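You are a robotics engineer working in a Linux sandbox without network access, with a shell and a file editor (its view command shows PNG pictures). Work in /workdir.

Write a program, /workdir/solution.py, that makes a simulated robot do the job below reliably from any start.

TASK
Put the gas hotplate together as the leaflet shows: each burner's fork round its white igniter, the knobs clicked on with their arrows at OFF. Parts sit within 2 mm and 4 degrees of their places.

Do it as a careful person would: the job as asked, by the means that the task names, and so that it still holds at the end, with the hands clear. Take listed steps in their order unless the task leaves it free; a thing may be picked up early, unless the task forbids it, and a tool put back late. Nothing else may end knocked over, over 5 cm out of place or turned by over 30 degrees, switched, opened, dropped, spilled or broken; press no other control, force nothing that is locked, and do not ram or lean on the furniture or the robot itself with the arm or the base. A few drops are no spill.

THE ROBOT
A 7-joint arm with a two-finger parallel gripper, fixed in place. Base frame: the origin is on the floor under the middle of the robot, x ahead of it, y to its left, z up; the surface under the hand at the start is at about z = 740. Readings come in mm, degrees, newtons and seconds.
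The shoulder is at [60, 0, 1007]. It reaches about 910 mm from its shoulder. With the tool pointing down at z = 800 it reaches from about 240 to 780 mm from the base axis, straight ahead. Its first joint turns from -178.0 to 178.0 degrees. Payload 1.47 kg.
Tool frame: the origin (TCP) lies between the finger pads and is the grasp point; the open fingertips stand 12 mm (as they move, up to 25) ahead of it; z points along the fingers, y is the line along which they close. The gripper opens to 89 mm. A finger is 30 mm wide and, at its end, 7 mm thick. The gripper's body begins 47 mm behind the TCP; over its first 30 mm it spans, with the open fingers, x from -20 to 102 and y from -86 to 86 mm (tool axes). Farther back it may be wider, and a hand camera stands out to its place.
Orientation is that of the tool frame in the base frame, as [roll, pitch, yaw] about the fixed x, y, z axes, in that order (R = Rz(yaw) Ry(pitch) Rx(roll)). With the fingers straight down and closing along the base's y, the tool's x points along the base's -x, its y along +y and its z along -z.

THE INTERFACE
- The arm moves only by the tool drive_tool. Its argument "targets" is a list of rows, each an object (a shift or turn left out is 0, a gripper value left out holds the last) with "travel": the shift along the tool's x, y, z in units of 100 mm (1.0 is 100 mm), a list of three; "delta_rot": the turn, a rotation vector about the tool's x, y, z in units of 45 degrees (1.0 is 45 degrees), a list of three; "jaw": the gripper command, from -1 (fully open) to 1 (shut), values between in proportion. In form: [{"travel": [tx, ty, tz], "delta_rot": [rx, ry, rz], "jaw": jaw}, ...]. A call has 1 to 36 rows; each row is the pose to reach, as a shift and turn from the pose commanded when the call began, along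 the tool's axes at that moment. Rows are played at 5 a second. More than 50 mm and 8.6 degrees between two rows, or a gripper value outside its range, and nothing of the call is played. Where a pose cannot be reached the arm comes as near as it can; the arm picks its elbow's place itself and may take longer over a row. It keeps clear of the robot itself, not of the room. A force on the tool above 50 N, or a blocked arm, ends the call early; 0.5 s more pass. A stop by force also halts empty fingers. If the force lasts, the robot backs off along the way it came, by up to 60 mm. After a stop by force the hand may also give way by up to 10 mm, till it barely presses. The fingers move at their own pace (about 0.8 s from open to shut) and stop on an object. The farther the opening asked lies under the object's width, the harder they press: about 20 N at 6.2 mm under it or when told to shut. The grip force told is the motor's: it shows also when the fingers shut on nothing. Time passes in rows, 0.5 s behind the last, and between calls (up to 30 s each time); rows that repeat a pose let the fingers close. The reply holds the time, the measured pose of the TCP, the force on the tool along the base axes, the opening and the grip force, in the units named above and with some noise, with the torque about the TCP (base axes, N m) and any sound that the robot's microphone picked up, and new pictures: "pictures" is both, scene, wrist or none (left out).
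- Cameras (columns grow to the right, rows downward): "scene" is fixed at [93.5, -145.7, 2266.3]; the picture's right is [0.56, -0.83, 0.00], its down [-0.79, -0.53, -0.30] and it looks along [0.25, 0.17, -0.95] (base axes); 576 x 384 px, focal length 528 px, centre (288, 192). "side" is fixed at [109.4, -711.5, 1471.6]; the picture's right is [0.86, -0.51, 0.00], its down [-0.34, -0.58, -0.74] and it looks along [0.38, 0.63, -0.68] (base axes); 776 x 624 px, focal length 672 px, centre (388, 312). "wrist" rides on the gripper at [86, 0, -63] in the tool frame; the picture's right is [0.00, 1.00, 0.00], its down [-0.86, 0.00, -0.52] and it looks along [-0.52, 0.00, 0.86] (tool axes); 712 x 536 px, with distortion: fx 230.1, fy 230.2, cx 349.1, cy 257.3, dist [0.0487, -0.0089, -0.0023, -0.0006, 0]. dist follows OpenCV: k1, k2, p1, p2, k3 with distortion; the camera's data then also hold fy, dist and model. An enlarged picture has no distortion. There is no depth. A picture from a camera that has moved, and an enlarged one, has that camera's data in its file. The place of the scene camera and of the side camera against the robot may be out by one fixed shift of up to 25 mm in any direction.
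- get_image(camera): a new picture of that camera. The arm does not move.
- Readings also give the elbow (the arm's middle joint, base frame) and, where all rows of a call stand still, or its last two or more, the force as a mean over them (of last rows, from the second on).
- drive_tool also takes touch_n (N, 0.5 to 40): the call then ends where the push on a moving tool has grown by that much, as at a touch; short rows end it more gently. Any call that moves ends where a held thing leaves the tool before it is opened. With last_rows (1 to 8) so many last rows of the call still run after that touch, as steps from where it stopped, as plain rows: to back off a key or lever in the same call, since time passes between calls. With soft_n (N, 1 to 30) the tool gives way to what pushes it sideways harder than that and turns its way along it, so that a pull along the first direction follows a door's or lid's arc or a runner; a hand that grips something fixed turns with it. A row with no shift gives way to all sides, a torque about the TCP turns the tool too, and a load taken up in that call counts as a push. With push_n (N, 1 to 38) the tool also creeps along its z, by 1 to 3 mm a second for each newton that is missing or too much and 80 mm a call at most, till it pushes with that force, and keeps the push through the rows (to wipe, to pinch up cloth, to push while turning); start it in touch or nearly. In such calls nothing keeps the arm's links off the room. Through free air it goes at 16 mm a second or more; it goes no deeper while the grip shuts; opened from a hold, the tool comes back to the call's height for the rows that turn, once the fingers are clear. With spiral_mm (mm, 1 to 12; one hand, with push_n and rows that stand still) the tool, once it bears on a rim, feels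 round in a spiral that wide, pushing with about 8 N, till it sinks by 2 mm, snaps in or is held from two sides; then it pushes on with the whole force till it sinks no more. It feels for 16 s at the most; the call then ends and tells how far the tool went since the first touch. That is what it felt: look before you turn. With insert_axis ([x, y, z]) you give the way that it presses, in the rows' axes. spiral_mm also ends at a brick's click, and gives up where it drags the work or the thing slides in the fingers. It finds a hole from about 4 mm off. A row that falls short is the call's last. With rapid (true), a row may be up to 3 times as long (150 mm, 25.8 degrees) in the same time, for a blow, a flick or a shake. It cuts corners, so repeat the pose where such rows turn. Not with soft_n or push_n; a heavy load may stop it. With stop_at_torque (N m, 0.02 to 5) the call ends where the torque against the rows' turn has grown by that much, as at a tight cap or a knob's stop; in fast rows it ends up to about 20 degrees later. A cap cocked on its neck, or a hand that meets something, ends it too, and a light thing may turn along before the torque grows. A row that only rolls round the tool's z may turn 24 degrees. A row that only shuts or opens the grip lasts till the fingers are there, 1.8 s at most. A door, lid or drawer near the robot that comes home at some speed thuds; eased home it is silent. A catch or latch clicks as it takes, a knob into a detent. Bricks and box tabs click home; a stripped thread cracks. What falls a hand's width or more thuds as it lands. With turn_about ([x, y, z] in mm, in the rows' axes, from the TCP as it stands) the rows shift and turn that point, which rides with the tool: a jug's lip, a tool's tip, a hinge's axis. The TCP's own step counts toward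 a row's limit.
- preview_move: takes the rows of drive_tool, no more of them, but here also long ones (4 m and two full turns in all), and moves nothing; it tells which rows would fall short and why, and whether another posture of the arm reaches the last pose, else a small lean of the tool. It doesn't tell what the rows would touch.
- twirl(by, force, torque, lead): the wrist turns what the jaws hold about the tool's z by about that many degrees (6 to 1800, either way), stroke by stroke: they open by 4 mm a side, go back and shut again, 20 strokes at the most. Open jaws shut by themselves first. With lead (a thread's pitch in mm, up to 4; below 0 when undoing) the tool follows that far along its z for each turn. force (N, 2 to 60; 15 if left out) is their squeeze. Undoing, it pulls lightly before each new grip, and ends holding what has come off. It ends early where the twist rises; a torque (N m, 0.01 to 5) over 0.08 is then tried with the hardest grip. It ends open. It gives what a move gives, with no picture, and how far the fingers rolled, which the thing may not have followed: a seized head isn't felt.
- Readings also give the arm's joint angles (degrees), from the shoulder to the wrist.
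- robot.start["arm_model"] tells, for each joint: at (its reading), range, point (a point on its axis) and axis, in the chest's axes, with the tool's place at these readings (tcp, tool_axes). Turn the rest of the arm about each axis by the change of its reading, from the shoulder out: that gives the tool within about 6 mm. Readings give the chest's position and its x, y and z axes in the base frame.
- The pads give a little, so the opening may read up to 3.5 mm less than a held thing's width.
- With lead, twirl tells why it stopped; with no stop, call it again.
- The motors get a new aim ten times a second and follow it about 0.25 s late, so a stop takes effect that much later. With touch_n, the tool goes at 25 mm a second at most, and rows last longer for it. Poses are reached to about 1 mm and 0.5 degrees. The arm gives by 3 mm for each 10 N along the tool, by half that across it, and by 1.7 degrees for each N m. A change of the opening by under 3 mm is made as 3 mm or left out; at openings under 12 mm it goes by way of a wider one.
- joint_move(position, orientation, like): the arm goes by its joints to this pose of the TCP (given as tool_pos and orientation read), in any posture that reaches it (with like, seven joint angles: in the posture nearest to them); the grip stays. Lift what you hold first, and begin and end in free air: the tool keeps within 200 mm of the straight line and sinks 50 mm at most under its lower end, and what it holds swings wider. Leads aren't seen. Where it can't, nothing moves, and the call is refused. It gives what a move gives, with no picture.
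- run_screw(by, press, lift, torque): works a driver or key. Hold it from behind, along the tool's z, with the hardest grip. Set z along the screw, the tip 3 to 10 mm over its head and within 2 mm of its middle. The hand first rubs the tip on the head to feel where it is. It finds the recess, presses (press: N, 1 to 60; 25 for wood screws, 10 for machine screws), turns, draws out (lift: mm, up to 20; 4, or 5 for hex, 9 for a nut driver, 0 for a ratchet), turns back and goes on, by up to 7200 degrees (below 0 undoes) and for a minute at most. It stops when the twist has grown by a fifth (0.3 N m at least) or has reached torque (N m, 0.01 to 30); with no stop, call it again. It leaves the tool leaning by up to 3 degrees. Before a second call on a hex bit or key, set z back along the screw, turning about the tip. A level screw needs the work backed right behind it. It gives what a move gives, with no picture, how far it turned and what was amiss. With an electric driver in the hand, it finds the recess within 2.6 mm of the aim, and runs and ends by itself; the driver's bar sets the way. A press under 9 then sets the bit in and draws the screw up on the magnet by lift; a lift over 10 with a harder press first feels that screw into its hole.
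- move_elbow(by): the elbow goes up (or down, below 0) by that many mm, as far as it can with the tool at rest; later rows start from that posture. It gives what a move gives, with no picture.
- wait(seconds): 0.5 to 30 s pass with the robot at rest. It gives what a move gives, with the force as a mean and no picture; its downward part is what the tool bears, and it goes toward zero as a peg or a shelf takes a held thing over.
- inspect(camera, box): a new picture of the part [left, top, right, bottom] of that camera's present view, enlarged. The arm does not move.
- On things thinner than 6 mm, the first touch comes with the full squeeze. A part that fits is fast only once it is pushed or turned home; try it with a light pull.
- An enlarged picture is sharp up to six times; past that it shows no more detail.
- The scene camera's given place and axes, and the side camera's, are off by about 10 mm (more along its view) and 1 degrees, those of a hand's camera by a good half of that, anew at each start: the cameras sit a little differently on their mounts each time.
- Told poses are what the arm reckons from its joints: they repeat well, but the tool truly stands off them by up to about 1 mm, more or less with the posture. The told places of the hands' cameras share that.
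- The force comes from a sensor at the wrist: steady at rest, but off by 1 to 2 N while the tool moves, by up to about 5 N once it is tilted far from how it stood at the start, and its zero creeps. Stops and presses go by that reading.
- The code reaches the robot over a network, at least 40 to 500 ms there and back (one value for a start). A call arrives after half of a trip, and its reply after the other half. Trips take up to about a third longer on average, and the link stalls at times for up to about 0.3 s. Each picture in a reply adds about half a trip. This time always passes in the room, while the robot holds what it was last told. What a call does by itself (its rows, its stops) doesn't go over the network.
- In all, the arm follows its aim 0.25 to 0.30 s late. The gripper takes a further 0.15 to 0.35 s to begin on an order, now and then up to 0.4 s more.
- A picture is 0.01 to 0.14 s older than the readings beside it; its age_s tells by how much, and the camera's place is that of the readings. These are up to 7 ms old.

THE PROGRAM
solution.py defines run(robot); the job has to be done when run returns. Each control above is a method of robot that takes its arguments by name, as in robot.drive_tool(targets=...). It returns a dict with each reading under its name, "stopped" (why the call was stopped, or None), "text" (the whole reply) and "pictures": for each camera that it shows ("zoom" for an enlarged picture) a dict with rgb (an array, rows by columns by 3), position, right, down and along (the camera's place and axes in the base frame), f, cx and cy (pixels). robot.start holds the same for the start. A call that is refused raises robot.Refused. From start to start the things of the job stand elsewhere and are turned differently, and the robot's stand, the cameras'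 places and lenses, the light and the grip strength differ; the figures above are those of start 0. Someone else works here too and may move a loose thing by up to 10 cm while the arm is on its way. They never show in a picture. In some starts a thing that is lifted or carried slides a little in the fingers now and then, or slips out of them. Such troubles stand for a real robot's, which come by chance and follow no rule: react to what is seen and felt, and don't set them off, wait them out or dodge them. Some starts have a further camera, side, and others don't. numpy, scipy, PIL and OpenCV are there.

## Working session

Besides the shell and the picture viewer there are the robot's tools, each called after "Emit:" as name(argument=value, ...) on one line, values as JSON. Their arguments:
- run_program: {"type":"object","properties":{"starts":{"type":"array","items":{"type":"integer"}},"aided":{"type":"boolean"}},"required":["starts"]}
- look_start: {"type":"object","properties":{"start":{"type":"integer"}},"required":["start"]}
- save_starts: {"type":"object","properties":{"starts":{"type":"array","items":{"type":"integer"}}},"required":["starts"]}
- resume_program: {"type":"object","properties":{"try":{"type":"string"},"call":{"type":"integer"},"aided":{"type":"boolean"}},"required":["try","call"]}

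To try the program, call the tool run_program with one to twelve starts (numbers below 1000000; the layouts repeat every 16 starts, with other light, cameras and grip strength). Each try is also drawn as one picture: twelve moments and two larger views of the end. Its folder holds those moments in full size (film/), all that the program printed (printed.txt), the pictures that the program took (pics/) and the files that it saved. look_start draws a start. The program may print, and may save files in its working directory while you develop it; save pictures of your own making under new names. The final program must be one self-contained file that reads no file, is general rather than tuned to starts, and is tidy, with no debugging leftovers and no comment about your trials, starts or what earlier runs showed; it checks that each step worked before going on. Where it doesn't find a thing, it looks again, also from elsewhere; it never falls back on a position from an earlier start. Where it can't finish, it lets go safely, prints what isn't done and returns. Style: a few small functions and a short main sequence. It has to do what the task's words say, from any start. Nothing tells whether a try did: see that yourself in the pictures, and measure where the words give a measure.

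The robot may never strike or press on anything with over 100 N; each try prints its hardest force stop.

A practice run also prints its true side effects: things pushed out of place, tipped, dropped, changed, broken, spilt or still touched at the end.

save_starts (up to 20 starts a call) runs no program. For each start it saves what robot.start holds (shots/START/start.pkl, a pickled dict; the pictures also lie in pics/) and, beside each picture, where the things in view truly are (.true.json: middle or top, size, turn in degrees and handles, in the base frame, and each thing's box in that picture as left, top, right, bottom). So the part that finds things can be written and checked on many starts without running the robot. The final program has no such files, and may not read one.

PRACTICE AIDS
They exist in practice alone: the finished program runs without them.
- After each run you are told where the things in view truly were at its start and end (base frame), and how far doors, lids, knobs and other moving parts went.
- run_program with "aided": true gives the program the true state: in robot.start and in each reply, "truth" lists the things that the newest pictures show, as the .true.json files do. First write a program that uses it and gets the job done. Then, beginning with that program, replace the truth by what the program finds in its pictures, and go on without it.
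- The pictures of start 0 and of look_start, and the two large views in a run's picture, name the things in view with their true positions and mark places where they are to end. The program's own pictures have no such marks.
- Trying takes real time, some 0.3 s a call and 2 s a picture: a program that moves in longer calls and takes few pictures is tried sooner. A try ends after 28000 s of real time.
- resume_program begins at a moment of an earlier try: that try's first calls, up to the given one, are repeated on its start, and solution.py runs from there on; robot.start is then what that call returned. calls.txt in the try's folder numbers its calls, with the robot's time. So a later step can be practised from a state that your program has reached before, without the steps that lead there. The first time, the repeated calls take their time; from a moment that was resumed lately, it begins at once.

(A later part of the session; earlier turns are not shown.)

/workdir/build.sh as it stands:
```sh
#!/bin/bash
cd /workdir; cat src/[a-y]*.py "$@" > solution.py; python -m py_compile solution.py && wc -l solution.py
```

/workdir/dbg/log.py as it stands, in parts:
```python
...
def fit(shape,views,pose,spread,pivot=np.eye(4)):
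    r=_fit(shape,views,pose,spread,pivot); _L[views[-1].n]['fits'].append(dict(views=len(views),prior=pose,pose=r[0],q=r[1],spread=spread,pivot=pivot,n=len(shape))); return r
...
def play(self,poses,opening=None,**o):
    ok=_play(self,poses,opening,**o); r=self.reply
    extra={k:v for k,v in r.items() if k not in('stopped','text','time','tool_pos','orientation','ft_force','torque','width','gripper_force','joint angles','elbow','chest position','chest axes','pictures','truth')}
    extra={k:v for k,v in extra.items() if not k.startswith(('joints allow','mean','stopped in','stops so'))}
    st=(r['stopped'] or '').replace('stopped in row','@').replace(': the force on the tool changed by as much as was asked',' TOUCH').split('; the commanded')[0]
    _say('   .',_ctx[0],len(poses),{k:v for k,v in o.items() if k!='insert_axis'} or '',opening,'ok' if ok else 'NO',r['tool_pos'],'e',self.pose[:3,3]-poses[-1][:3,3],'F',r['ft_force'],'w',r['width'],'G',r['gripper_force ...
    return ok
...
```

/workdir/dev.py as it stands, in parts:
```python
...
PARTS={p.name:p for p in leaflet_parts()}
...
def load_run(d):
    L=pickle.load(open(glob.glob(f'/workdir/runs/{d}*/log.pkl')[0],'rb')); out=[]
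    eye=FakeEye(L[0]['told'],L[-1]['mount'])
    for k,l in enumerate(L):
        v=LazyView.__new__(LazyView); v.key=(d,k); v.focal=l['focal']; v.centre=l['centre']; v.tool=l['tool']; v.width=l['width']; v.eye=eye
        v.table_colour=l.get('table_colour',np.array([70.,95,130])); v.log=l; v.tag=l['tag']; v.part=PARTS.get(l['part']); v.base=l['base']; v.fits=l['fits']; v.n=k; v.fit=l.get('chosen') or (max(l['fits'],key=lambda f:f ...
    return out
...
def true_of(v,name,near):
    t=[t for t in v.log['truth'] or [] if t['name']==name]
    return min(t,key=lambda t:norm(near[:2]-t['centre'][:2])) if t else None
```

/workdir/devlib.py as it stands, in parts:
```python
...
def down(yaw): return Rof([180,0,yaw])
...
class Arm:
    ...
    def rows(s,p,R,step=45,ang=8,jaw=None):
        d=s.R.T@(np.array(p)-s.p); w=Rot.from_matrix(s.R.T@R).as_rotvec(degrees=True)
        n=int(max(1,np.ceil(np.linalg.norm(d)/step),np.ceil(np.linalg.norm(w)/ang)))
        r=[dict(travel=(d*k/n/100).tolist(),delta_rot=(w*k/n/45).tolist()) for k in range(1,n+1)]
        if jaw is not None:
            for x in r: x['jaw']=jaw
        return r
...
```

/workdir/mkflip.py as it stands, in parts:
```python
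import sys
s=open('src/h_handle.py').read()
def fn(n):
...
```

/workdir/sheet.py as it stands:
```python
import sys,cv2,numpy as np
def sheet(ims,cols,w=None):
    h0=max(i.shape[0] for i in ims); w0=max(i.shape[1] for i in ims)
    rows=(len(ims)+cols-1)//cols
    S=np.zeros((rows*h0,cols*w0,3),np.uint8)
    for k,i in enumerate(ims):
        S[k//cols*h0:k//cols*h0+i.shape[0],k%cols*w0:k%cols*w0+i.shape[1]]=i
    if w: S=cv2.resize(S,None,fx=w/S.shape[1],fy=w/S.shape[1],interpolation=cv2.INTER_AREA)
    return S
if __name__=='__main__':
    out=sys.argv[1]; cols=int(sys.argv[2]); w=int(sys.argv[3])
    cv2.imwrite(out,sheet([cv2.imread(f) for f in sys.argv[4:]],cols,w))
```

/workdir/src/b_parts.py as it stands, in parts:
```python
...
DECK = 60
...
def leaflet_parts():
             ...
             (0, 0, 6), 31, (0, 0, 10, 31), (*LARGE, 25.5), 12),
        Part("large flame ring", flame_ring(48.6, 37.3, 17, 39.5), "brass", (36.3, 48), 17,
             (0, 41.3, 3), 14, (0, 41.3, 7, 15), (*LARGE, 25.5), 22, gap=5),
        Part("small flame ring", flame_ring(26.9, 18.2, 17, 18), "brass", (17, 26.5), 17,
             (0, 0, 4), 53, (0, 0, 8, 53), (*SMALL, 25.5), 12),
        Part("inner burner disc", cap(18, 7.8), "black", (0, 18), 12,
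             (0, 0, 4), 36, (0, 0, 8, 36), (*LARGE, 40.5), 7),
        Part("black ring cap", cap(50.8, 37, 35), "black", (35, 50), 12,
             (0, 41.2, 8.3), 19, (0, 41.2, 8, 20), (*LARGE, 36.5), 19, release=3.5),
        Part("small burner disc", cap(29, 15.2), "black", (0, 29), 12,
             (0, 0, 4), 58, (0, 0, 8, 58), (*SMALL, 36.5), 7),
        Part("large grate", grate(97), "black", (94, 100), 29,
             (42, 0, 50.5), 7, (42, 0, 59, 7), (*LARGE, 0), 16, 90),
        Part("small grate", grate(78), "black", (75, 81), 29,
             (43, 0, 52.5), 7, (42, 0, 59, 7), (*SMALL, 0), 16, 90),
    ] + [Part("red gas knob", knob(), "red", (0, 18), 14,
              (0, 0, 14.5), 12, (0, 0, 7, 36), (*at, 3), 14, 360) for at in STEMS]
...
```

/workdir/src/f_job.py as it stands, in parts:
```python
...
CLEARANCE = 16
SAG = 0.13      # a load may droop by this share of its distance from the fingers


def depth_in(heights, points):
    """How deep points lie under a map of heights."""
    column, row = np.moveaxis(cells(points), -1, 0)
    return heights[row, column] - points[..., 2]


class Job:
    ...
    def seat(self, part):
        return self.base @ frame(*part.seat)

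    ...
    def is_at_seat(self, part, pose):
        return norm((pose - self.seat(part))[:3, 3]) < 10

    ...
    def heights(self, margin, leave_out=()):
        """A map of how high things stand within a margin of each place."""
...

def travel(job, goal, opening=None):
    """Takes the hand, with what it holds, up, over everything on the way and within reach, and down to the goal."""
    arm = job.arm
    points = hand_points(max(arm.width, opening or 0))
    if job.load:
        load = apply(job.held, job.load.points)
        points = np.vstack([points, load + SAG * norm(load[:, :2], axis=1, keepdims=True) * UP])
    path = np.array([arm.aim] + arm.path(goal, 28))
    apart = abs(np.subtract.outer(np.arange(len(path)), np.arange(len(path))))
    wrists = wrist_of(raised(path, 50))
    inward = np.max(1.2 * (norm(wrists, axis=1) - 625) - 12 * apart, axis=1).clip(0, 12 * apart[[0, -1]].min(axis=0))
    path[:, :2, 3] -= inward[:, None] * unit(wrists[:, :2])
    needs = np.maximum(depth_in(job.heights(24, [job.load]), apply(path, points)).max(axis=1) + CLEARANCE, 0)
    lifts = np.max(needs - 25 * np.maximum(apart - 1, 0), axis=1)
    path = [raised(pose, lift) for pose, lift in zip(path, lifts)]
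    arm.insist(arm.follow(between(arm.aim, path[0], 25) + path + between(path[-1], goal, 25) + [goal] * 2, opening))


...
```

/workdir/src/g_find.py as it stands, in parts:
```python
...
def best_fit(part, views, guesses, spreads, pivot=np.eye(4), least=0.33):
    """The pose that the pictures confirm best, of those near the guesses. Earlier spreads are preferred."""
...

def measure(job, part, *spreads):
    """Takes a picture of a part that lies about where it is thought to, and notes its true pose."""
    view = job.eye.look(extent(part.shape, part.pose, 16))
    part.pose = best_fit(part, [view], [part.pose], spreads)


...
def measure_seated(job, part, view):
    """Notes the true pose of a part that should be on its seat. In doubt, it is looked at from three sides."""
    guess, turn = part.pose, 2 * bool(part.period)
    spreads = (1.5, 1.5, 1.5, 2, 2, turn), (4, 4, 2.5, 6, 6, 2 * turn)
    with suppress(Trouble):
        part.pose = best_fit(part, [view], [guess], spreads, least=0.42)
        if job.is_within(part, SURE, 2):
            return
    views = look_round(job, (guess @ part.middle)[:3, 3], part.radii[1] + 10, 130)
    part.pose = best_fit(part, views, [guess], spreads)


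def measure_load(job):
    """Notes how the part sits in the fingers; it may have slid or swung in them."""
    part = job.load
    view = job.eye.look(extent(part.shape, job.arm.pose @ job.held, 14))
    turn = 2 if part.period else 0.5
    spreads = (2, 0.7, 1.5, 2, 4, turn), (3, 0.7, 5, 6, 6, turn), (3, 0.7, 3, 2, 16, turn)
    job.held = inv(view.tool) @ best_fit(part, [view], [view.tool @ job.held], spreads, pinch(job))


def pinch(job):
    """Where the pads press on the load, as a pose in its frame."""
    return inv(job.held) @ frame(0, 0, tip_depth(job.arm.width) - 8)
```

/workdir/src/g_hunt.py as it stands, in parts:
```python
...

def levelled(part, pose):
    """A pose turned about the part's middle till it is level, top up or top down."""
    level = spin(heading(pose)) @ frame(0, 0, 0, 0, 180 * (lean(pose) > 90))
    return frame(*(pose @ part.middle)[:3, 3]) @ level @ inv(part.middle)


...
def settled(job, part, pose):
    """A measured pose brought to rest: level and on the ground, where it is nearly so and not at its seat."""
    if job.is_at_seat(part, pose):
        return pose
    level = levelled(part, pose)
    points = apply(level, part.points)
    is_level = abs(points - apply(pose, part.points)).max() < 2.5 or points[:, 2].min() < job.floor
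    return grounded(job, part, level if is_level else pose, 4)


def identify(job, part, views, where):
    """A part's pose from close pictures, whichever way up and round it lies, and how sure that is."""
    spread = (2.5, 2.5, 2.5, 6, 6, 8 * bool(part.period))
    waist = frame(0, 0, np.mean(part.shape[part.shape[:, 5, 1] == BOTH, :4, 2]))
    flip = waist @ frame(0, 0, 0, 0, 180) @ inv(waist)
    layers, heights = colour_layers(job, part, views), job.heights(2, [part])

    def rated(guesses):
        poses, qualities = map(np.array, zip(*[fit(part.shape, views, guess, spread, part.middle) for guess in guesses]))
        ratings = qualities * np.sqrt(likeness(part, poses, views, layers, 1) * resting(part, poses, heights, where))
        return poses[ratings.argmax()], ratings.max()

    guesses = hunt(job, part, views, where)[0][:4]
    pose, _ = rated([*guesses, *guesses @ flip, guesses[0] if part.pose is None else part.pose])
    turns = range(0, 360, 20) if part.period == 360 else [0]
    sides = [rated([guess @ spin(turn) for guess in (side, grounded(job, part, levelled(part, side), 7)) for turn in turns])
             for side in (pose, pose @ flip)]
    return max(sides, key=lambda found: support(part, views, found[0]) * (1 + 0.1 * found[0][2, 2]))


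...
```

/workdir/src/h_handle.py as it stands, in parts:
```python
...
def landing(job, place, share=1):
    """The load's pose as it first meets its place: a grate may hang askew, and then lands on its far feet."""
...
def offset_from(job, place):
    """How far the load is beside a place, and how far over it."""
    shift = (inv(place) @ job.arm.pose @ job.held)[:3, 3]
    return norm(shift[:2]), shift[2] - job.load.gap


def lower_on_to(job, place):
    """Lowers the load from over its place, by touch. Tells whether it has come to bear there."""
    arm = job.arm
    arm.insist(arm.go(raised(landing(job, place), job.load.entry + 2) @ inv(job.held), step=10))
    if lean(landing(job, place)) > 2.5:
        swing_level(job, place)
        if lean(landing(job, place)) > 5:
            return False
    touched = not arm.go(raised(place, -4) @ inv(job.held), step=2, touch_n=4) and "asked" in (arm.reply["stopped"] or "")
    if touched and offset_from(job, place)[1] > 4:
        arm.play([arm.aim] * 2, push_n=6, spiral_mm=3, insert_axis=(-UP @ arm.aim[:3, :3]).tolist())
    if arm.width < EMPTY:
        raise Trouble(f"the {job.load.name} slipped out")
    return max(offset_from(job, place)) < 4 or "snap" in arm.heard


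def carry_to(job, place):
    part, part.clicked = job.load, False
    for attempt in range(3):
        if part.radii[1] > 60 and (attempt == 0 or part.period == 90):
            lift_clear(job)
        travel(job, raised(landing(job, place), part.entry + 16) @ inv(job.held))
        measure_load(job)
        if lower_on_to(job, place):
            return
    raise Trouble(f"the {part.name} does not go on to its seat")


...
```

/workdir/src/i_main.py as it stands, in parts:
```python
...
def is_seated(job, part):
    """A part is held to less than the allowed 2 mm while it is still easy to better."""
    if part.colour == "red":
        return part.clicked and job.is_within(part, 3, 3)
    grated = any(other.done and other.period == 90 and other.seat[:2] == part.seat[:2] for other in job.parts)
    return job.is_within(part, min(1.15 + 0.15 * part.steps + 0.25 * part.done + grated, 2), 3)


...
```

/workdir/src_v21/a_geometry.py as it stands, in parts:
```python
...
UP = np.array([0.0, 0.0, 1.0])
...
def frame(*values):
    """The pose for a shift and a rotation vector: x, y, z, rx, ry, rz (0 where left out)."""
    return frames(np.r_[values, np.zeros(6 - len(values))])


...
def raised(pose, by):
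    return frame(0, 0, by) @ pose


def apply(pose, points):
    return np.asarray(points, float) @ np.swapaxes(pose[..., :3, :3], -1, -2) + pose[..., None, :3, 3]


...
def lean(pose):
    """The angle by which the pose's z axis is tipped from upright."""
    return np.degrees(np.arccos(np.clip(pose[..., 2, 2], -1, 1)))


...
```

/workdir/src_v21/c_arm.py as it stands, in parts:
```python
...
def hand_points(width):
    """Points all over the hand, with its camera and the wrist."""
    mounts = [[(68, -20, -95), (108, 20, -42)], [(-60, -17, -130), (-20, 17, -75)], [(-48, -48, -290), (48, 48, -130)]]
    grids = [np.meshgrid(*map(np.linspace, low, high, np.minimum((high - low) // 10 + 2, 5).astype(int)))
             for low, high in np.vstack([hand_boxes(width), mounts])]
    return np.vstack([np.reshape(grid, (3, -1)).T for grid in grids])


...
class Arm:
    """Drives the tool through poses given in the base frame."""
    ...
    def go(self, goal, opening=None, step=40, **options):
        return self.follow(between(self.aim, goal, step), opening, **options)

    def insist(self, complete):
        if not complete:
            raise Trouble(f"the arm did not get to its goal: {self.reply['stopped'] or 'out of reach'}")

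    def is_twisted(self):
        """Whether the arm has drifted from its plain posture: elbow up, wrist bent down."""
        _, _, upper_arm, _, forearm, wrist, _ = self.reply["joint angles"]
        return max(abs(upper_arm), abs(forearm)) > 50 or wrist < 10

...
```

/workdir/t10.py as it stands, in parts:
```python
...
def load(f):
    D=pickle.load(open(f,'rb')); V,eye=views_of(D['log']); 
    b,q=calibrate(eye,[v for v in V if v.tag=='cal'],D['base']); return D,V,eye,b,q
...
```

```bash
cd /workdir; awk '$2>955 && $2<975' runs/023_start229/calls.txt; awk '$2>1158 && $2<1172' runs/023_start229/calls.txt; python - <<'E'
import pickle,numpy as np
R=pickle.load(open('rows149.pkl','rb'))
open('dbg/replay.py','w').write('''
ROWS=np.array(%s)
def run(robot):
    arm=Arm(robot); arm.aim=ROWS[0]
    for k in range(0,len(ROWS),3):
        ok=arm.play(list(ROWS[k:k+3]),pictures="wrist"); r=arm.reply
        print(k,ok,r['tool_pos'],(arm.pose-ROWS[k:k+3][-1])[:3,3].round(1),r['ft_force'],r['torque'],r['gripper_force'],np.round(r['joint angles']),[(t['centre'],t['tilt']) for t in r['truth'] if t['name']=='small grate'])
'''%R.round(5).tolist())
E
./build.sh dbg/replay.py
```

```text
389 956.4 s drive_tool
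390 959.7 s drive_tool
391 961.8 s drive_tool
392 963.6 s drive_tool
393 964.0 s inspect
394 969.3 s drive_tool
395 974.6 s drive_tool
476 1159.8 s drive_tool
477 1161.7 s drive_tool
478 1162.0 s inspect
479 1167.3 s drive_tool
480 1167.6 s inspect
1502 solution.py
```

Emit:
resume_program(try="023_start229", call=392, aided=true)

```text
start 229: the program ran to its end; ended at 975 s after 7 calls; force stops 0; side effects: gh small grate is still touched; picture: runs/024_start229/film.png
truly, at the start (base frame, mm): hotplate base middle [418.0, 79.0, 789.0], turned -92.0 degrees; large drip ring middle [365.0, 453.0, 747.0], turned 178.0 degrees; large burner body middle [699.0, 203.0, 756.0], turned -169.0 degrees; large flame ring middle [696.0, 52.0, 748.0], turned -100.0 degrees; black ring cap middle [718.0, -73.0, 747.0], turned -179.0 degrees; inner flame crown middle [451.0, 594.0, 750.0], turned 125.0 degrees; inner burner disc middle [328.0, 622.0, 747.0], turned -24.0 degrees; large grate middle [630.0, 487.0, 774.0], turned 118.0 degrees; small drip ring middle [382.0, -284.0, 747.0], turned -22.0 degrees; small burner body middle [847.0, -240.0, 755.0], turned 153.0 degrees; small flame ring middle [771.0, -371.0, 748.0], turned 70.0 degrees; small burner disc middle [638.0, -205.0, 747.0], turned 98.0 degrees; small grate middle [602.0, -396.0, 774.0], turned 57.0 degrees; red gas knob middle [309.0, -459.0, 754.0], turned 91.0 degrees; red gas knob middle [421.0, -513.0, 754.0], turned -165.0 degrees; red gas knob middle [372.0, -428.0, 754.0], turned 56.0 degrees
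truly, at the end (base frame, mm): hotplate base middle [418.0, 79.0, 789.0], turned -92.0 degrees; large drip ring middle [449.0, 188.0, 807.0], turned 146.0 degrees; large burner body middle [443.0, 188.0, 822.0], turned -92.0 degrees; large flame ring middle [449.0, 189.0, 834.0], turned -82.0 degrees; black ring cap middle [448.0, 188.0, 843.0], turned -151.0 degrees; inner flame crown middle [450.0, 189.0, 836.0], turned 93.0 degrees; inner burner disc middle [449.0, 190.0, 847.0], turned -66.0 degrees; large grate middle [449.0, 189.0, 834.0], turned 88.0 degrees; small drip ring middle [443.0, -46.0, 807.0], turned 18.0 degrees; small burner body middle [436.0, -46.0, 821.0], turned -91.0 degrees; small flame ring middle [442.0, -47.0, 834.0], turned 58.0 degrees; small burner disc middle [442.0, -47.0, 843.0], turned 107.0 degrees; small grate middle [406.0, -55.0, 877.0], turned 77.0 degrees; red gas knob middle [309.0, -459.0, 754.0], turned 91.0 degrees; red gas knob middle [421.0, -513.0, 754.0], turned -165.0 degrees; red gas knob middle [372.0, -428.0, 754.0], turned 56.0 degrees
0 True [551.8, -348.0, 865.6] [-0.8 -0.3 -0.1] [-0.4, 0.9, -6.0] [-0.06, 0.15, -0.02] 27.8 [-37.  31.   2.  91.  -1.  58.  -4.] [([589.0, -371.0, 821.0], 0)]
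3 True [516.7, -277.9, 902.4] [-0.2 -0.1  0.6] [0.1, 0.7, -5.5] [-0.06, 0.19, -0.02] 27.8 [-35.  16.   4. 108.  -1.  57.  -7.] [([556.0, -296.0, 858.0], 0)]
6 True [480.8, -208.3, 951.5] [-0.3 -0.3  0. ] [-0.3, 1.1, -6.0] [-0.1, 0.16, -0.02] 28.1 [-32.   1.   6. 118.  -1.  61.  -9.] [([522.0, -222.0, 907.0], 1)]
9 True [445.1, -138.5, 959.0] [-0.3 -0.4  0.4] [0.2, 0.9, -5.1] [-0.17, 0.01, -0.05] 28.2 [-29. -11.   9. 130.   2.  61. -11.] [([461.0, -142.0, 897.0], 48)]
12 True [409.1, -71.7, 942.1] [-0.6 -3.4  5.2] [-4.0, -5.7, 4.1] [-0.22, -0.03, -0.18] 28.3 [-27. -21.  14. 142.   6.  59. -12.] [([430.0, -74.0, 881.0], 41)]
15 True [395.9, -47.6, 914.6] [-1.9 -2.6  3.2] [-7.7, -7.0, 4.3] [-0.39, -0.02, -0.31] 27.4 [-24. -23.  16. 148.   7.  54. -11.] [([407.0, -56.0, 877.0], 28)]
18 True [396.4, -47.1, 913.2] [-1.4 -2.1  1.8] [-6.9, -6.4, 3.7] [-0.37, 0.03, -0.27] 27.5 [-24. -23.  16. 148.   7.  54. -11.] [([406.0, -56.0, 877.0], 28)]
```

```bash
cd /workdir; export OMP_NUM_THREADS=1 OPENBLAS_NUM_THREADS=1; ./build.sh; for d in runs/023_*; do echo -n "${d: -3} "; awk '/^== black ring cap/{f=1} /^== small burner disc/{f=0} f' $d/log.txt | grep -E "pick_up 3|let_go 3|measure_load|down" | sed -E 's/ +/ /g; s/\{[^}]*\}//; s/ e \[[^]]*\]//; s/ F \[[^]]*\]//; s/ G .*//; s/#.*ERR//; s/tilt.*//' | tr -d '\n' | cut -c1-220; echo; done; cat > t43.py <<'E'
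from dev import *
import collections
H={'drip':7,'large burner body':15.6,'small burner body':14.5,'crown':10.5,'flame ring':8.5,'disc':7,'cap':7,'grate':33.8,'knob':13.6}
def cen(p,P): return apply(P,[(0,-6.05*('body' in p.name),[b for a,b in H.items() if a in p.name][0])])[0]
Q=collections.defaultdict(list)
for d in sorted(glob.glob('runs/023_*')):
    V=load_run(d[5:]); rows=[]
    for n,v in enumerate(V):
        if v.tag in('put_on','review') and v.fit and v.fit.get('views')==3:
            a=V[n-3]; f=v.fit
            p=[q for q in PARTS.values() if len(q.shape)==f['n']]; p=min(p,key=lambda q:norm(apply(v.base,[q.seat])[0]-f['pose'][:3,3])); t=true_of(v,p.name,f['pose'][:3,3])
            if not a.fit or t is None: print('none',d,n,p.name); continue
            rows.append((p.name,np.r_[cen(p,a.fit['pose'])-t['centre'],lean(a.fit['pose']),a.fit['q'],cen(p,f['pose'])-t['centre'],lean(f['pose']),f['q']]))
    m=np.array([r for _,r in rows]).mean(0); print(d[-3:],m.round(1))
    for name,r in rows: r[[0,1,5,6]]-=m[[5,6,5,6]]; Q[name].append(r)
for k,q in Q.items():
    q=np.array(q); f=lambda o:'xy rms %.2f max %.1f z %.1f..%.1f lean max %.1f q %.2f..%.2f'%(np.sqrt((q[:,o:o+2]**2).sum(1).mean()),norm(q[:,o:o+2],axis=1).max(),q[:,o+2].min(),q[:,o+2].max(),q[:,o+3].max(),q[:,o+4].min(),np.median(q[:,o+4]))
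    print('%-18s n%2d'%(k,len(q)),f(0),'|',f(5))
E
python t43.py
```

```text
1495 solution.py
224  . pick_up 3 0 ok [727.6, 82.2, 774.1] w 18.8 fit measure_load  [ 0.3 0. -0.4]  down [ 0. 0.2 -0.8 0.1 -0.1 0. ] . let_go 3 22.3 ok [387.9, 54.4, 870.4] w 22.4

225  . pick_up 3 0 ok [726.8, -59.5, 772.6] w 18.9 fit measure_load  [-0.3 0.4 -1.4]  down [-0.2 -0.2 -0.4 0.1 -0.1 -0. ] . let_go 3 22.4 ok [467.6, 125.3, 868.9] w 22.4

226  . pick_up 3 0 ok [685.4, 8.0, 773.3] w 18.2 fit measure_load  [-0.2 -0.8 -0.4]  down [ 0.1 0.6 -0.4 -0. 0.1 -0.2] . let_go 3 21.7 ok [421.5, 256.1, 869.7] w 22.0

227  . pick_up 3 0 ok [694.9, 11.1, 774.1] w 18.7 fit measure_load  [ 0.4 -0.1 0.5]  down [ 0.9 0.3 -0.4 -0. 0.1 0.1] . let_go 3 22.2 ok [445.6, 226.7, 870.4] w 22.3

228  . pick_up 3 0 ok [712.7, -101.1, 773.0] w 18.9 fit measure_load  [-0.2 0.6 0.1]  down [-0.2 -0.3 -0.5 0.1 0.1 0. ] . let_go 3 22.4 ok [481.0, 155.0, 868.8] w 22.5

229  . pick_up 3 0 ok [710.6, -112.1, 773.1] w 18.8 fit measure_load  [-0.8 -0.2 -0.3]  down [-0.2 -0.1 -0.2 0.1 0.1 -0. ] . let_go 3 22.3 ok [460.3, 148.9, 869.8] w 22.4

230  . pick_up 3 0 ok [717.6, -116.6, 773.6] w 18.6 fit measure_load  [ 0.5 -0.1 0. ]  down [ 0.2 -0.1 -0.4 0. 0. 0. ] . let_go 3 21.7 ok [458.5, 93.2, 869.8] w 21.3

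231  . pick_up 3 0 ok [730.9, -13.5, 773.8] w 18.9 fit measure_load  [-0.3 0.1 0.2]  down [ 0.2 0.4 -0.6 -0. 0. -0.1] . let_go 3 22.4 ok [452.3, 216.1, 869.9] w 22.4

224 [-0.  -0.4  0.1  0.3  0.8 -0.  -0.3  0.1  0.4  0.8]
225 [-0.8 -0.1 -0.6  0.3  0.8 -0.8  0.  -1.   0.4  0.7]
226 [-0.6 -0.8 -0.4  0.3  0.8 -0.8 -0.7 -0.8  0.4  0.8]
227 [-0.  -0.1  0.2  0.3  0.8  0.  -0.1  0.1  0.3  0.8]
228 [0.2 0.1 0.1 0.3 0.8 0.2 0.1 0.1 0.3 0.8]
229 [-1.1 -0.1 -0.3  0.4  0.7 -1.3 -0.  -0.5  0.5  0.7]
230 [ 0.2 -0.4  0.1  0.3  0.8  0.2 -0.3  0.2  0.4  0.8]
231 [-0.2  0.1 -0.2  0.3  0.8 -0.3  0.1 -0.2  0.4  0.8]
large drip ring    n28 xy rms 0.64 max 1.3 z -0.7..1.1 lean max 1.6 q 0.49..0.59 | xy rms 0.66 max 2.0 z -2.8..1.2 lean max 1.8 q 0.35..0.55
small drip ring    n28 xy rms 0.56 max 1.0 z -1.3..1.2 lean max 2.1 q 0.50..0.61 | xy rms 0.67 max 1.2 z -2.8..0.5 lean max 2.4 q 0.43..0.58
large burner body  n 9 xy rms 0.50 max 0.8 z -0.2..0.8 lean max 0.8 q 0.86..0.89 | xy rms 0.49 max 0.8 z 0.1..1.3 lean max 0.6 q 0.85..0.88
small burner body  n 9 xy rms 0.75 max 1.1 z -0.4..0.7 lean max 0.5 q 0.79..0.83 | xy rms 0.56 max 1.2 z -0.6..0.9 lean max 0.5 q 0.86..0.90
inner flame crown  n 8 xy rms 0.57 max 0.7 z -1.1..0.6 lean max 1.2 q 0.62..0.70 | xy rms 0.52 max 0.7 z -1.4..0.0 lean max 0.5 q 0.62..0.70
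large flame ring   n 8 xy rms 0.45 max 0.6 z -1.3..0.2 lean max 1.3 q 0.59..0.62 | xy rms 0.52 max 0.8 z -0.7..0.3 lean max 1.0 q 0.57..0.63
small flame ring   n 8 xy rms 0.53 max 0.7 z -1.4..0.2 lean max 1.5 q 0.66..0.72 | xy rms 0.49 max 0.8 z -1.3..-0.0 lean max 1.1 q 0.67..0.72
inner burner disc  n27 xy rms 0.52 max 1.0 z -1.2..0.0 lean max 0.5 q 0.85..0.93 | xy rms 0.50 max 1.0 z -1.1..0.6 lean max 1.0 q 0.78..0.93
black ring cap     n26 xy rms 0.49 max 1.1 z -1.1..0.4 lean max 0.6 q 0.64..0.72 | xy rms 0.36 max 0.9 z -1.5..0.1 lean max 1.2 q 0.57..0.69
small burner disc  n26 xy rms 0.42 max 0.8 z -1.2..0.2 lean max 1.1 q 0.78..0.86 | xy rms 0.39 max 0.7 z -1.4..0.4 lean max 0.7 q 0.74..0.87
large grate        n19 xy rms 0.50 max 0.7 z -0.5..0.3 lean max 0.3 q 0.73..0.80 | xy rms 0.51 max 0.7 z -0.7..0.3 lean max 0.3 q 0.71..0.79
small grate        n16 xy rms 0.48 max 0.8 z -0.7..0.2 lean max 0.2 q 0.75..0.84 | xy rms 0.51 max 0.9 z -0.7..0.2 lean max 0.2 q 0.76..0.83
red gas knob       n48 xy rms 0.52 max 1.3 z -1.0..0.5 lean max 1.3 q 0.85..0.91 | xy rms 0.48 max 1.3 z -1.8..0.7 lean max 0.7 q 0.73..0.88
```

```bash
cd /workdir; python - <<'E'
def sub(p,a,b):
    s=open(p).read(); assert s.count(a)==1,(p,a,s.count(a)); open(p,'w').write(s.replace(a,b))
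sub('src/b_parts.py','(0, 41.2, 8.3)','(0, 41.2, 7.7)')
sub('src/i_main.py','1.15 + 0.15 * part.steps + 0.25 * part.done + grated','1.15 + 0.15 * part.steps + grated')
# settled moves next to the measuring
s=open('src/g_hunt.py').read(); a=s.index('def levelled('); b=s.index('def identify('); block=s[a:b]; open('src/g_hunt.py','w').write(s[:a]+s[b:])
block=block.replace('''    """A measured pose brought to rest: level and on the ground, where it is nearly so and not at its seat."""
    if job.is_at_seat(part, pose):
        return pose
''','''    """A measured pose brought to rest: no deeper than the part's seat, or level and on the ground where it is nearly so."""
    if job.is_at_seat(part, pose):
        sunk = (job.seat(part) - pose)[2, 3]
        return raised(pose, sunk) if 0 < sunk < 4 else pose
''')
sub('src/g_find.py','def measure(job',block+'def measure(job')
sub('src/g_find.py','part.pose = best_fit(part, [view], [guess], spreads, least=0.42)','part.pose = settled(job, part, best_fit(part, [view], [guess], spreads, least=0.42))')
sub('src/g_find.py','part.pose = best_fit(part, views, [guess], spreads)','part.pose = settled(job, part, best_fit(part, views, [guess], spreads))')
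sub('src/g_find.py','''    job.held = inv(view.tool) @ best_fit(part, [view], [view.tool @ job.held], spreads, pinch(job))
''','''    swings = (0, -44, -22, 22, 44) if part.period == 90 else (0,)
    guesses = [view.tool @ job.held @ pinch(job) @ frame(0, 0, 0, 0, swing) @ inv(pinch(job)) for swing in swings]
    job.held = inv(view.tool) @ best_fit(part, [view], guesses, spreads, pinch(job))
''')
sub('src/f_job.py','''SAG = 0.13      # a load may droop by this share of its distance from the fingers
''','''SAG = 0.13      # a load may droop by this share of its distance from the fingers
SWING = 60      # a grate's far side may drop this much more, if it slides in them
''')
sub('src/f_job.py','''    points = hand_points(max(arm.width, opening or 0))
    if job.load:
        load = apply(job.held, job.load.points)
        points = np.vstack([points, load + SAG * norm(load[:, :2], axis=1, keepdims=True) * UP])
''','''    points, heights = hand_points(max(arm.width, opening or 0)), job.heights(24, [job.load])
    if job.load:
        load = apply(job.held, job.load.points)
        points = np.vstack([points, load + SAG * norm(load[:, :2], axis=1, keepdims=True) * UP])
        heights += swing_room(job) * (heights > job.floor + DECK - 1) * (heights > job.leaflet + job.floor)
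''')
sub('src/f_job.py','depth_in(job.heights(24, [job.load]), apply(path, points))','depth_in(heights, apply(path, points))')
sub('src/f_job.py','def travel(','''def swing_room(job):
    """How much higher than other loads the load is kept over the hotplate: a grate may yet swing down."""
    hang = lean(job.arm.pose @ job.held)
    return max(SWING - 1.3 * hang, 0) if job.load.period == 90 else 0


def travel(''')
sub('src/f_job.py','''SWING = 60      # a grate's far side may drop this much more, if it slides in them
''','')
sub('src/f_job.py','''    hang = lean(job.arm.pose @ job.held)
    return max(SWING - 1.3 * hang, 0) if job.load.period == 90 else 0
''','''    return max(60 - 1.3 * lean(job.arm.pose @ job.held), 0) if job.load.period == 90 else 0
''')
sub('src/h_handle.py','raised(landing(job, place), part.entry + 16) @','raised(landing(job, place), part.entry + 16 + 1.3 * swing_room(job)) @')
sub('src/h_handle.py','''    arm.insist(arm.go(raised(landing(job, place), job.load.entry + 2) @ inv(job.held), step=10))
''','''    if arm.touches(raised(landing(job, place), job.load.entry + 2) @ inv(job.held), step=5, touch_n=8):
        return False
''')
sub('src/h_handle.py','''    touched = not arm.go(raised(place, -4) @ inv(job.held), step=2, touch_n=4) and "asked" in (arm.reply["stopped"] or "")
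    if touched and offset_from(job, place)[1] > 4:
''','''    if arm.touches(raised(place, -4) @ inv(job.held), step=2, touch_n=4) and offset_from(job, place)[1] > 4:
''')
sub('src/c_arm.py','''    def is_twisted(''','''    def touches(self, goal, **options):
        """Feels its way towards a goal. Tells whether it met something first."""
        complete = self.go(goal, **options)
        self.insist(complete or "asked" in (self.reply["stopped"] or ""))
        return not complete

    def is_twisted(''')
E
grep -h "carry_to.*touch_n" runs/02[123]_*/log.txt | grep " NO " | grep -v TOUCH | sed -E 's/.*\] +(@.*)/\1/' | cut -c1-150 | sort | uniq -c | sort -rn | head; sed -n '/^def lower_on_to/,/^def press_home/p' src/h_handle.py
```

```text
def lower_on_to(job, place):
    """Lowers the load from over its place, by touch. Tells whether it has come to bear there."""
    arm = job.arm
    if arm.touches(raised(landing(job, place), job.load.entry + 2) @ inv(job.held), step=5, touch_n=8):
        return False
    if lean(landing(job, place)) > 2.5:
        swing_level(job, place)
        if lean(landing(job, place)) > 5:
            return False
    if arm.touches(raised(place, -4) @ inv(job.held), step=2, touch_n=4) and offset_from(job, place)[1] > 4:
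        arm.play([arm.aim] * 2, push_n=6, spiral_mm=3, insert_axis=(-UP @ arm.aim[:3, :3]).tolist())
    if arm.width < EMPTY:
        raise Trouble(f"the {job.load.name} slipped out")
    return max(offset_from(job, place)) < 4 or "snap" in arm.heard


def carry_to(job, place):
    part, part.clicked = job.load, False
    for attempt in range(3):
        if part.radii[1] > 60 and (attempt == 0 or part.period == 90):
            lift_clear(job)
        travel(job, raised(landing(job, place), part.entry + 16 + 1.3 * swing_room(job)) @ inv(job.held))
        measure_load(job)
        if lower_on_to(job, place):
            return
    raise Trouble(f"the {part.name} does not go on to its seat")


def press_home(job):
```

```bash
cd /workdir; python - <<'E'
def sub(p,a,b):
    s=open(p).read(); assert s.count(a)==1,(p,a,s.count(a)); open(p,'w').write(s.replace(a,b))
sub('src/f_job.py','(heights > job.floor + DECK - 1) * (heights > job.leaflet + job.floor)','(heights - job.leaflet > job.floor + DECK - 1)')
E
./build.sh dbg/log.py; python -c "import solution"; sed -n '/^def swing_room/,/^def untwist/p' src/f_job.py
```

```text
1595 solution.py
def swing_room(job):
    """How much higher than other loads the load is kept over the hotplate: a grate may yet swing down."""
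    return max(60 - 1.3 * lean(job.arm.pose @ job.held), 0) if job.load.period == 90 else 0


def travel(job, goal, opening=None):
    """Takes the hand, with what it holds, up, over everything on the way and within reach, and down to the goal."""
    arm = job.arm
    points, heights = hand_points(max(arm.width, opening or 0)), job.heights(24, [job.load])
    if job.load:
        load = apply(job.held, job.load.points)
        points = np.vstack([points, load + SAG * norm(load[:, :2], axis=1, keepdims=True) * UP])
        heights += swing_room(job) * (heights - job.leaflet > job.floor + DECK - 1)
    path = np.array([arm.aim] + arm.path(goal, 28))
    apart = abs(np.subtract.outer(np.arange(len(path)), np.arange(len(path))))
    wrists = wrist_of(raised(path, 50))
    inward = np.max(1.2 * (norm(wrists, axis=1) - 625) - 12 * apart, axis=1).clip(0, 12 * apart[[0, -1]].min(axis=0))
    path[:, :2, 3] -= inward[:, None] * unit(wrists[:, :2])
    needs = np.maximum(depth_in(heights, apply(path, points)).max(axis=1) + CLEARANCE, 0)
    lifts = np.max(needs - 25 * np.maximum(apart - 1, 0), axis=1)
    path = [raised(pose, lift) for pose, lift in zip(path, lifts)]
    arm.insist(arm.follow(between(arm.aim, path[0], 25) + path + between(path[-1], goal, 25) + [goal] * 2, opening))


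def untwist(job):
```

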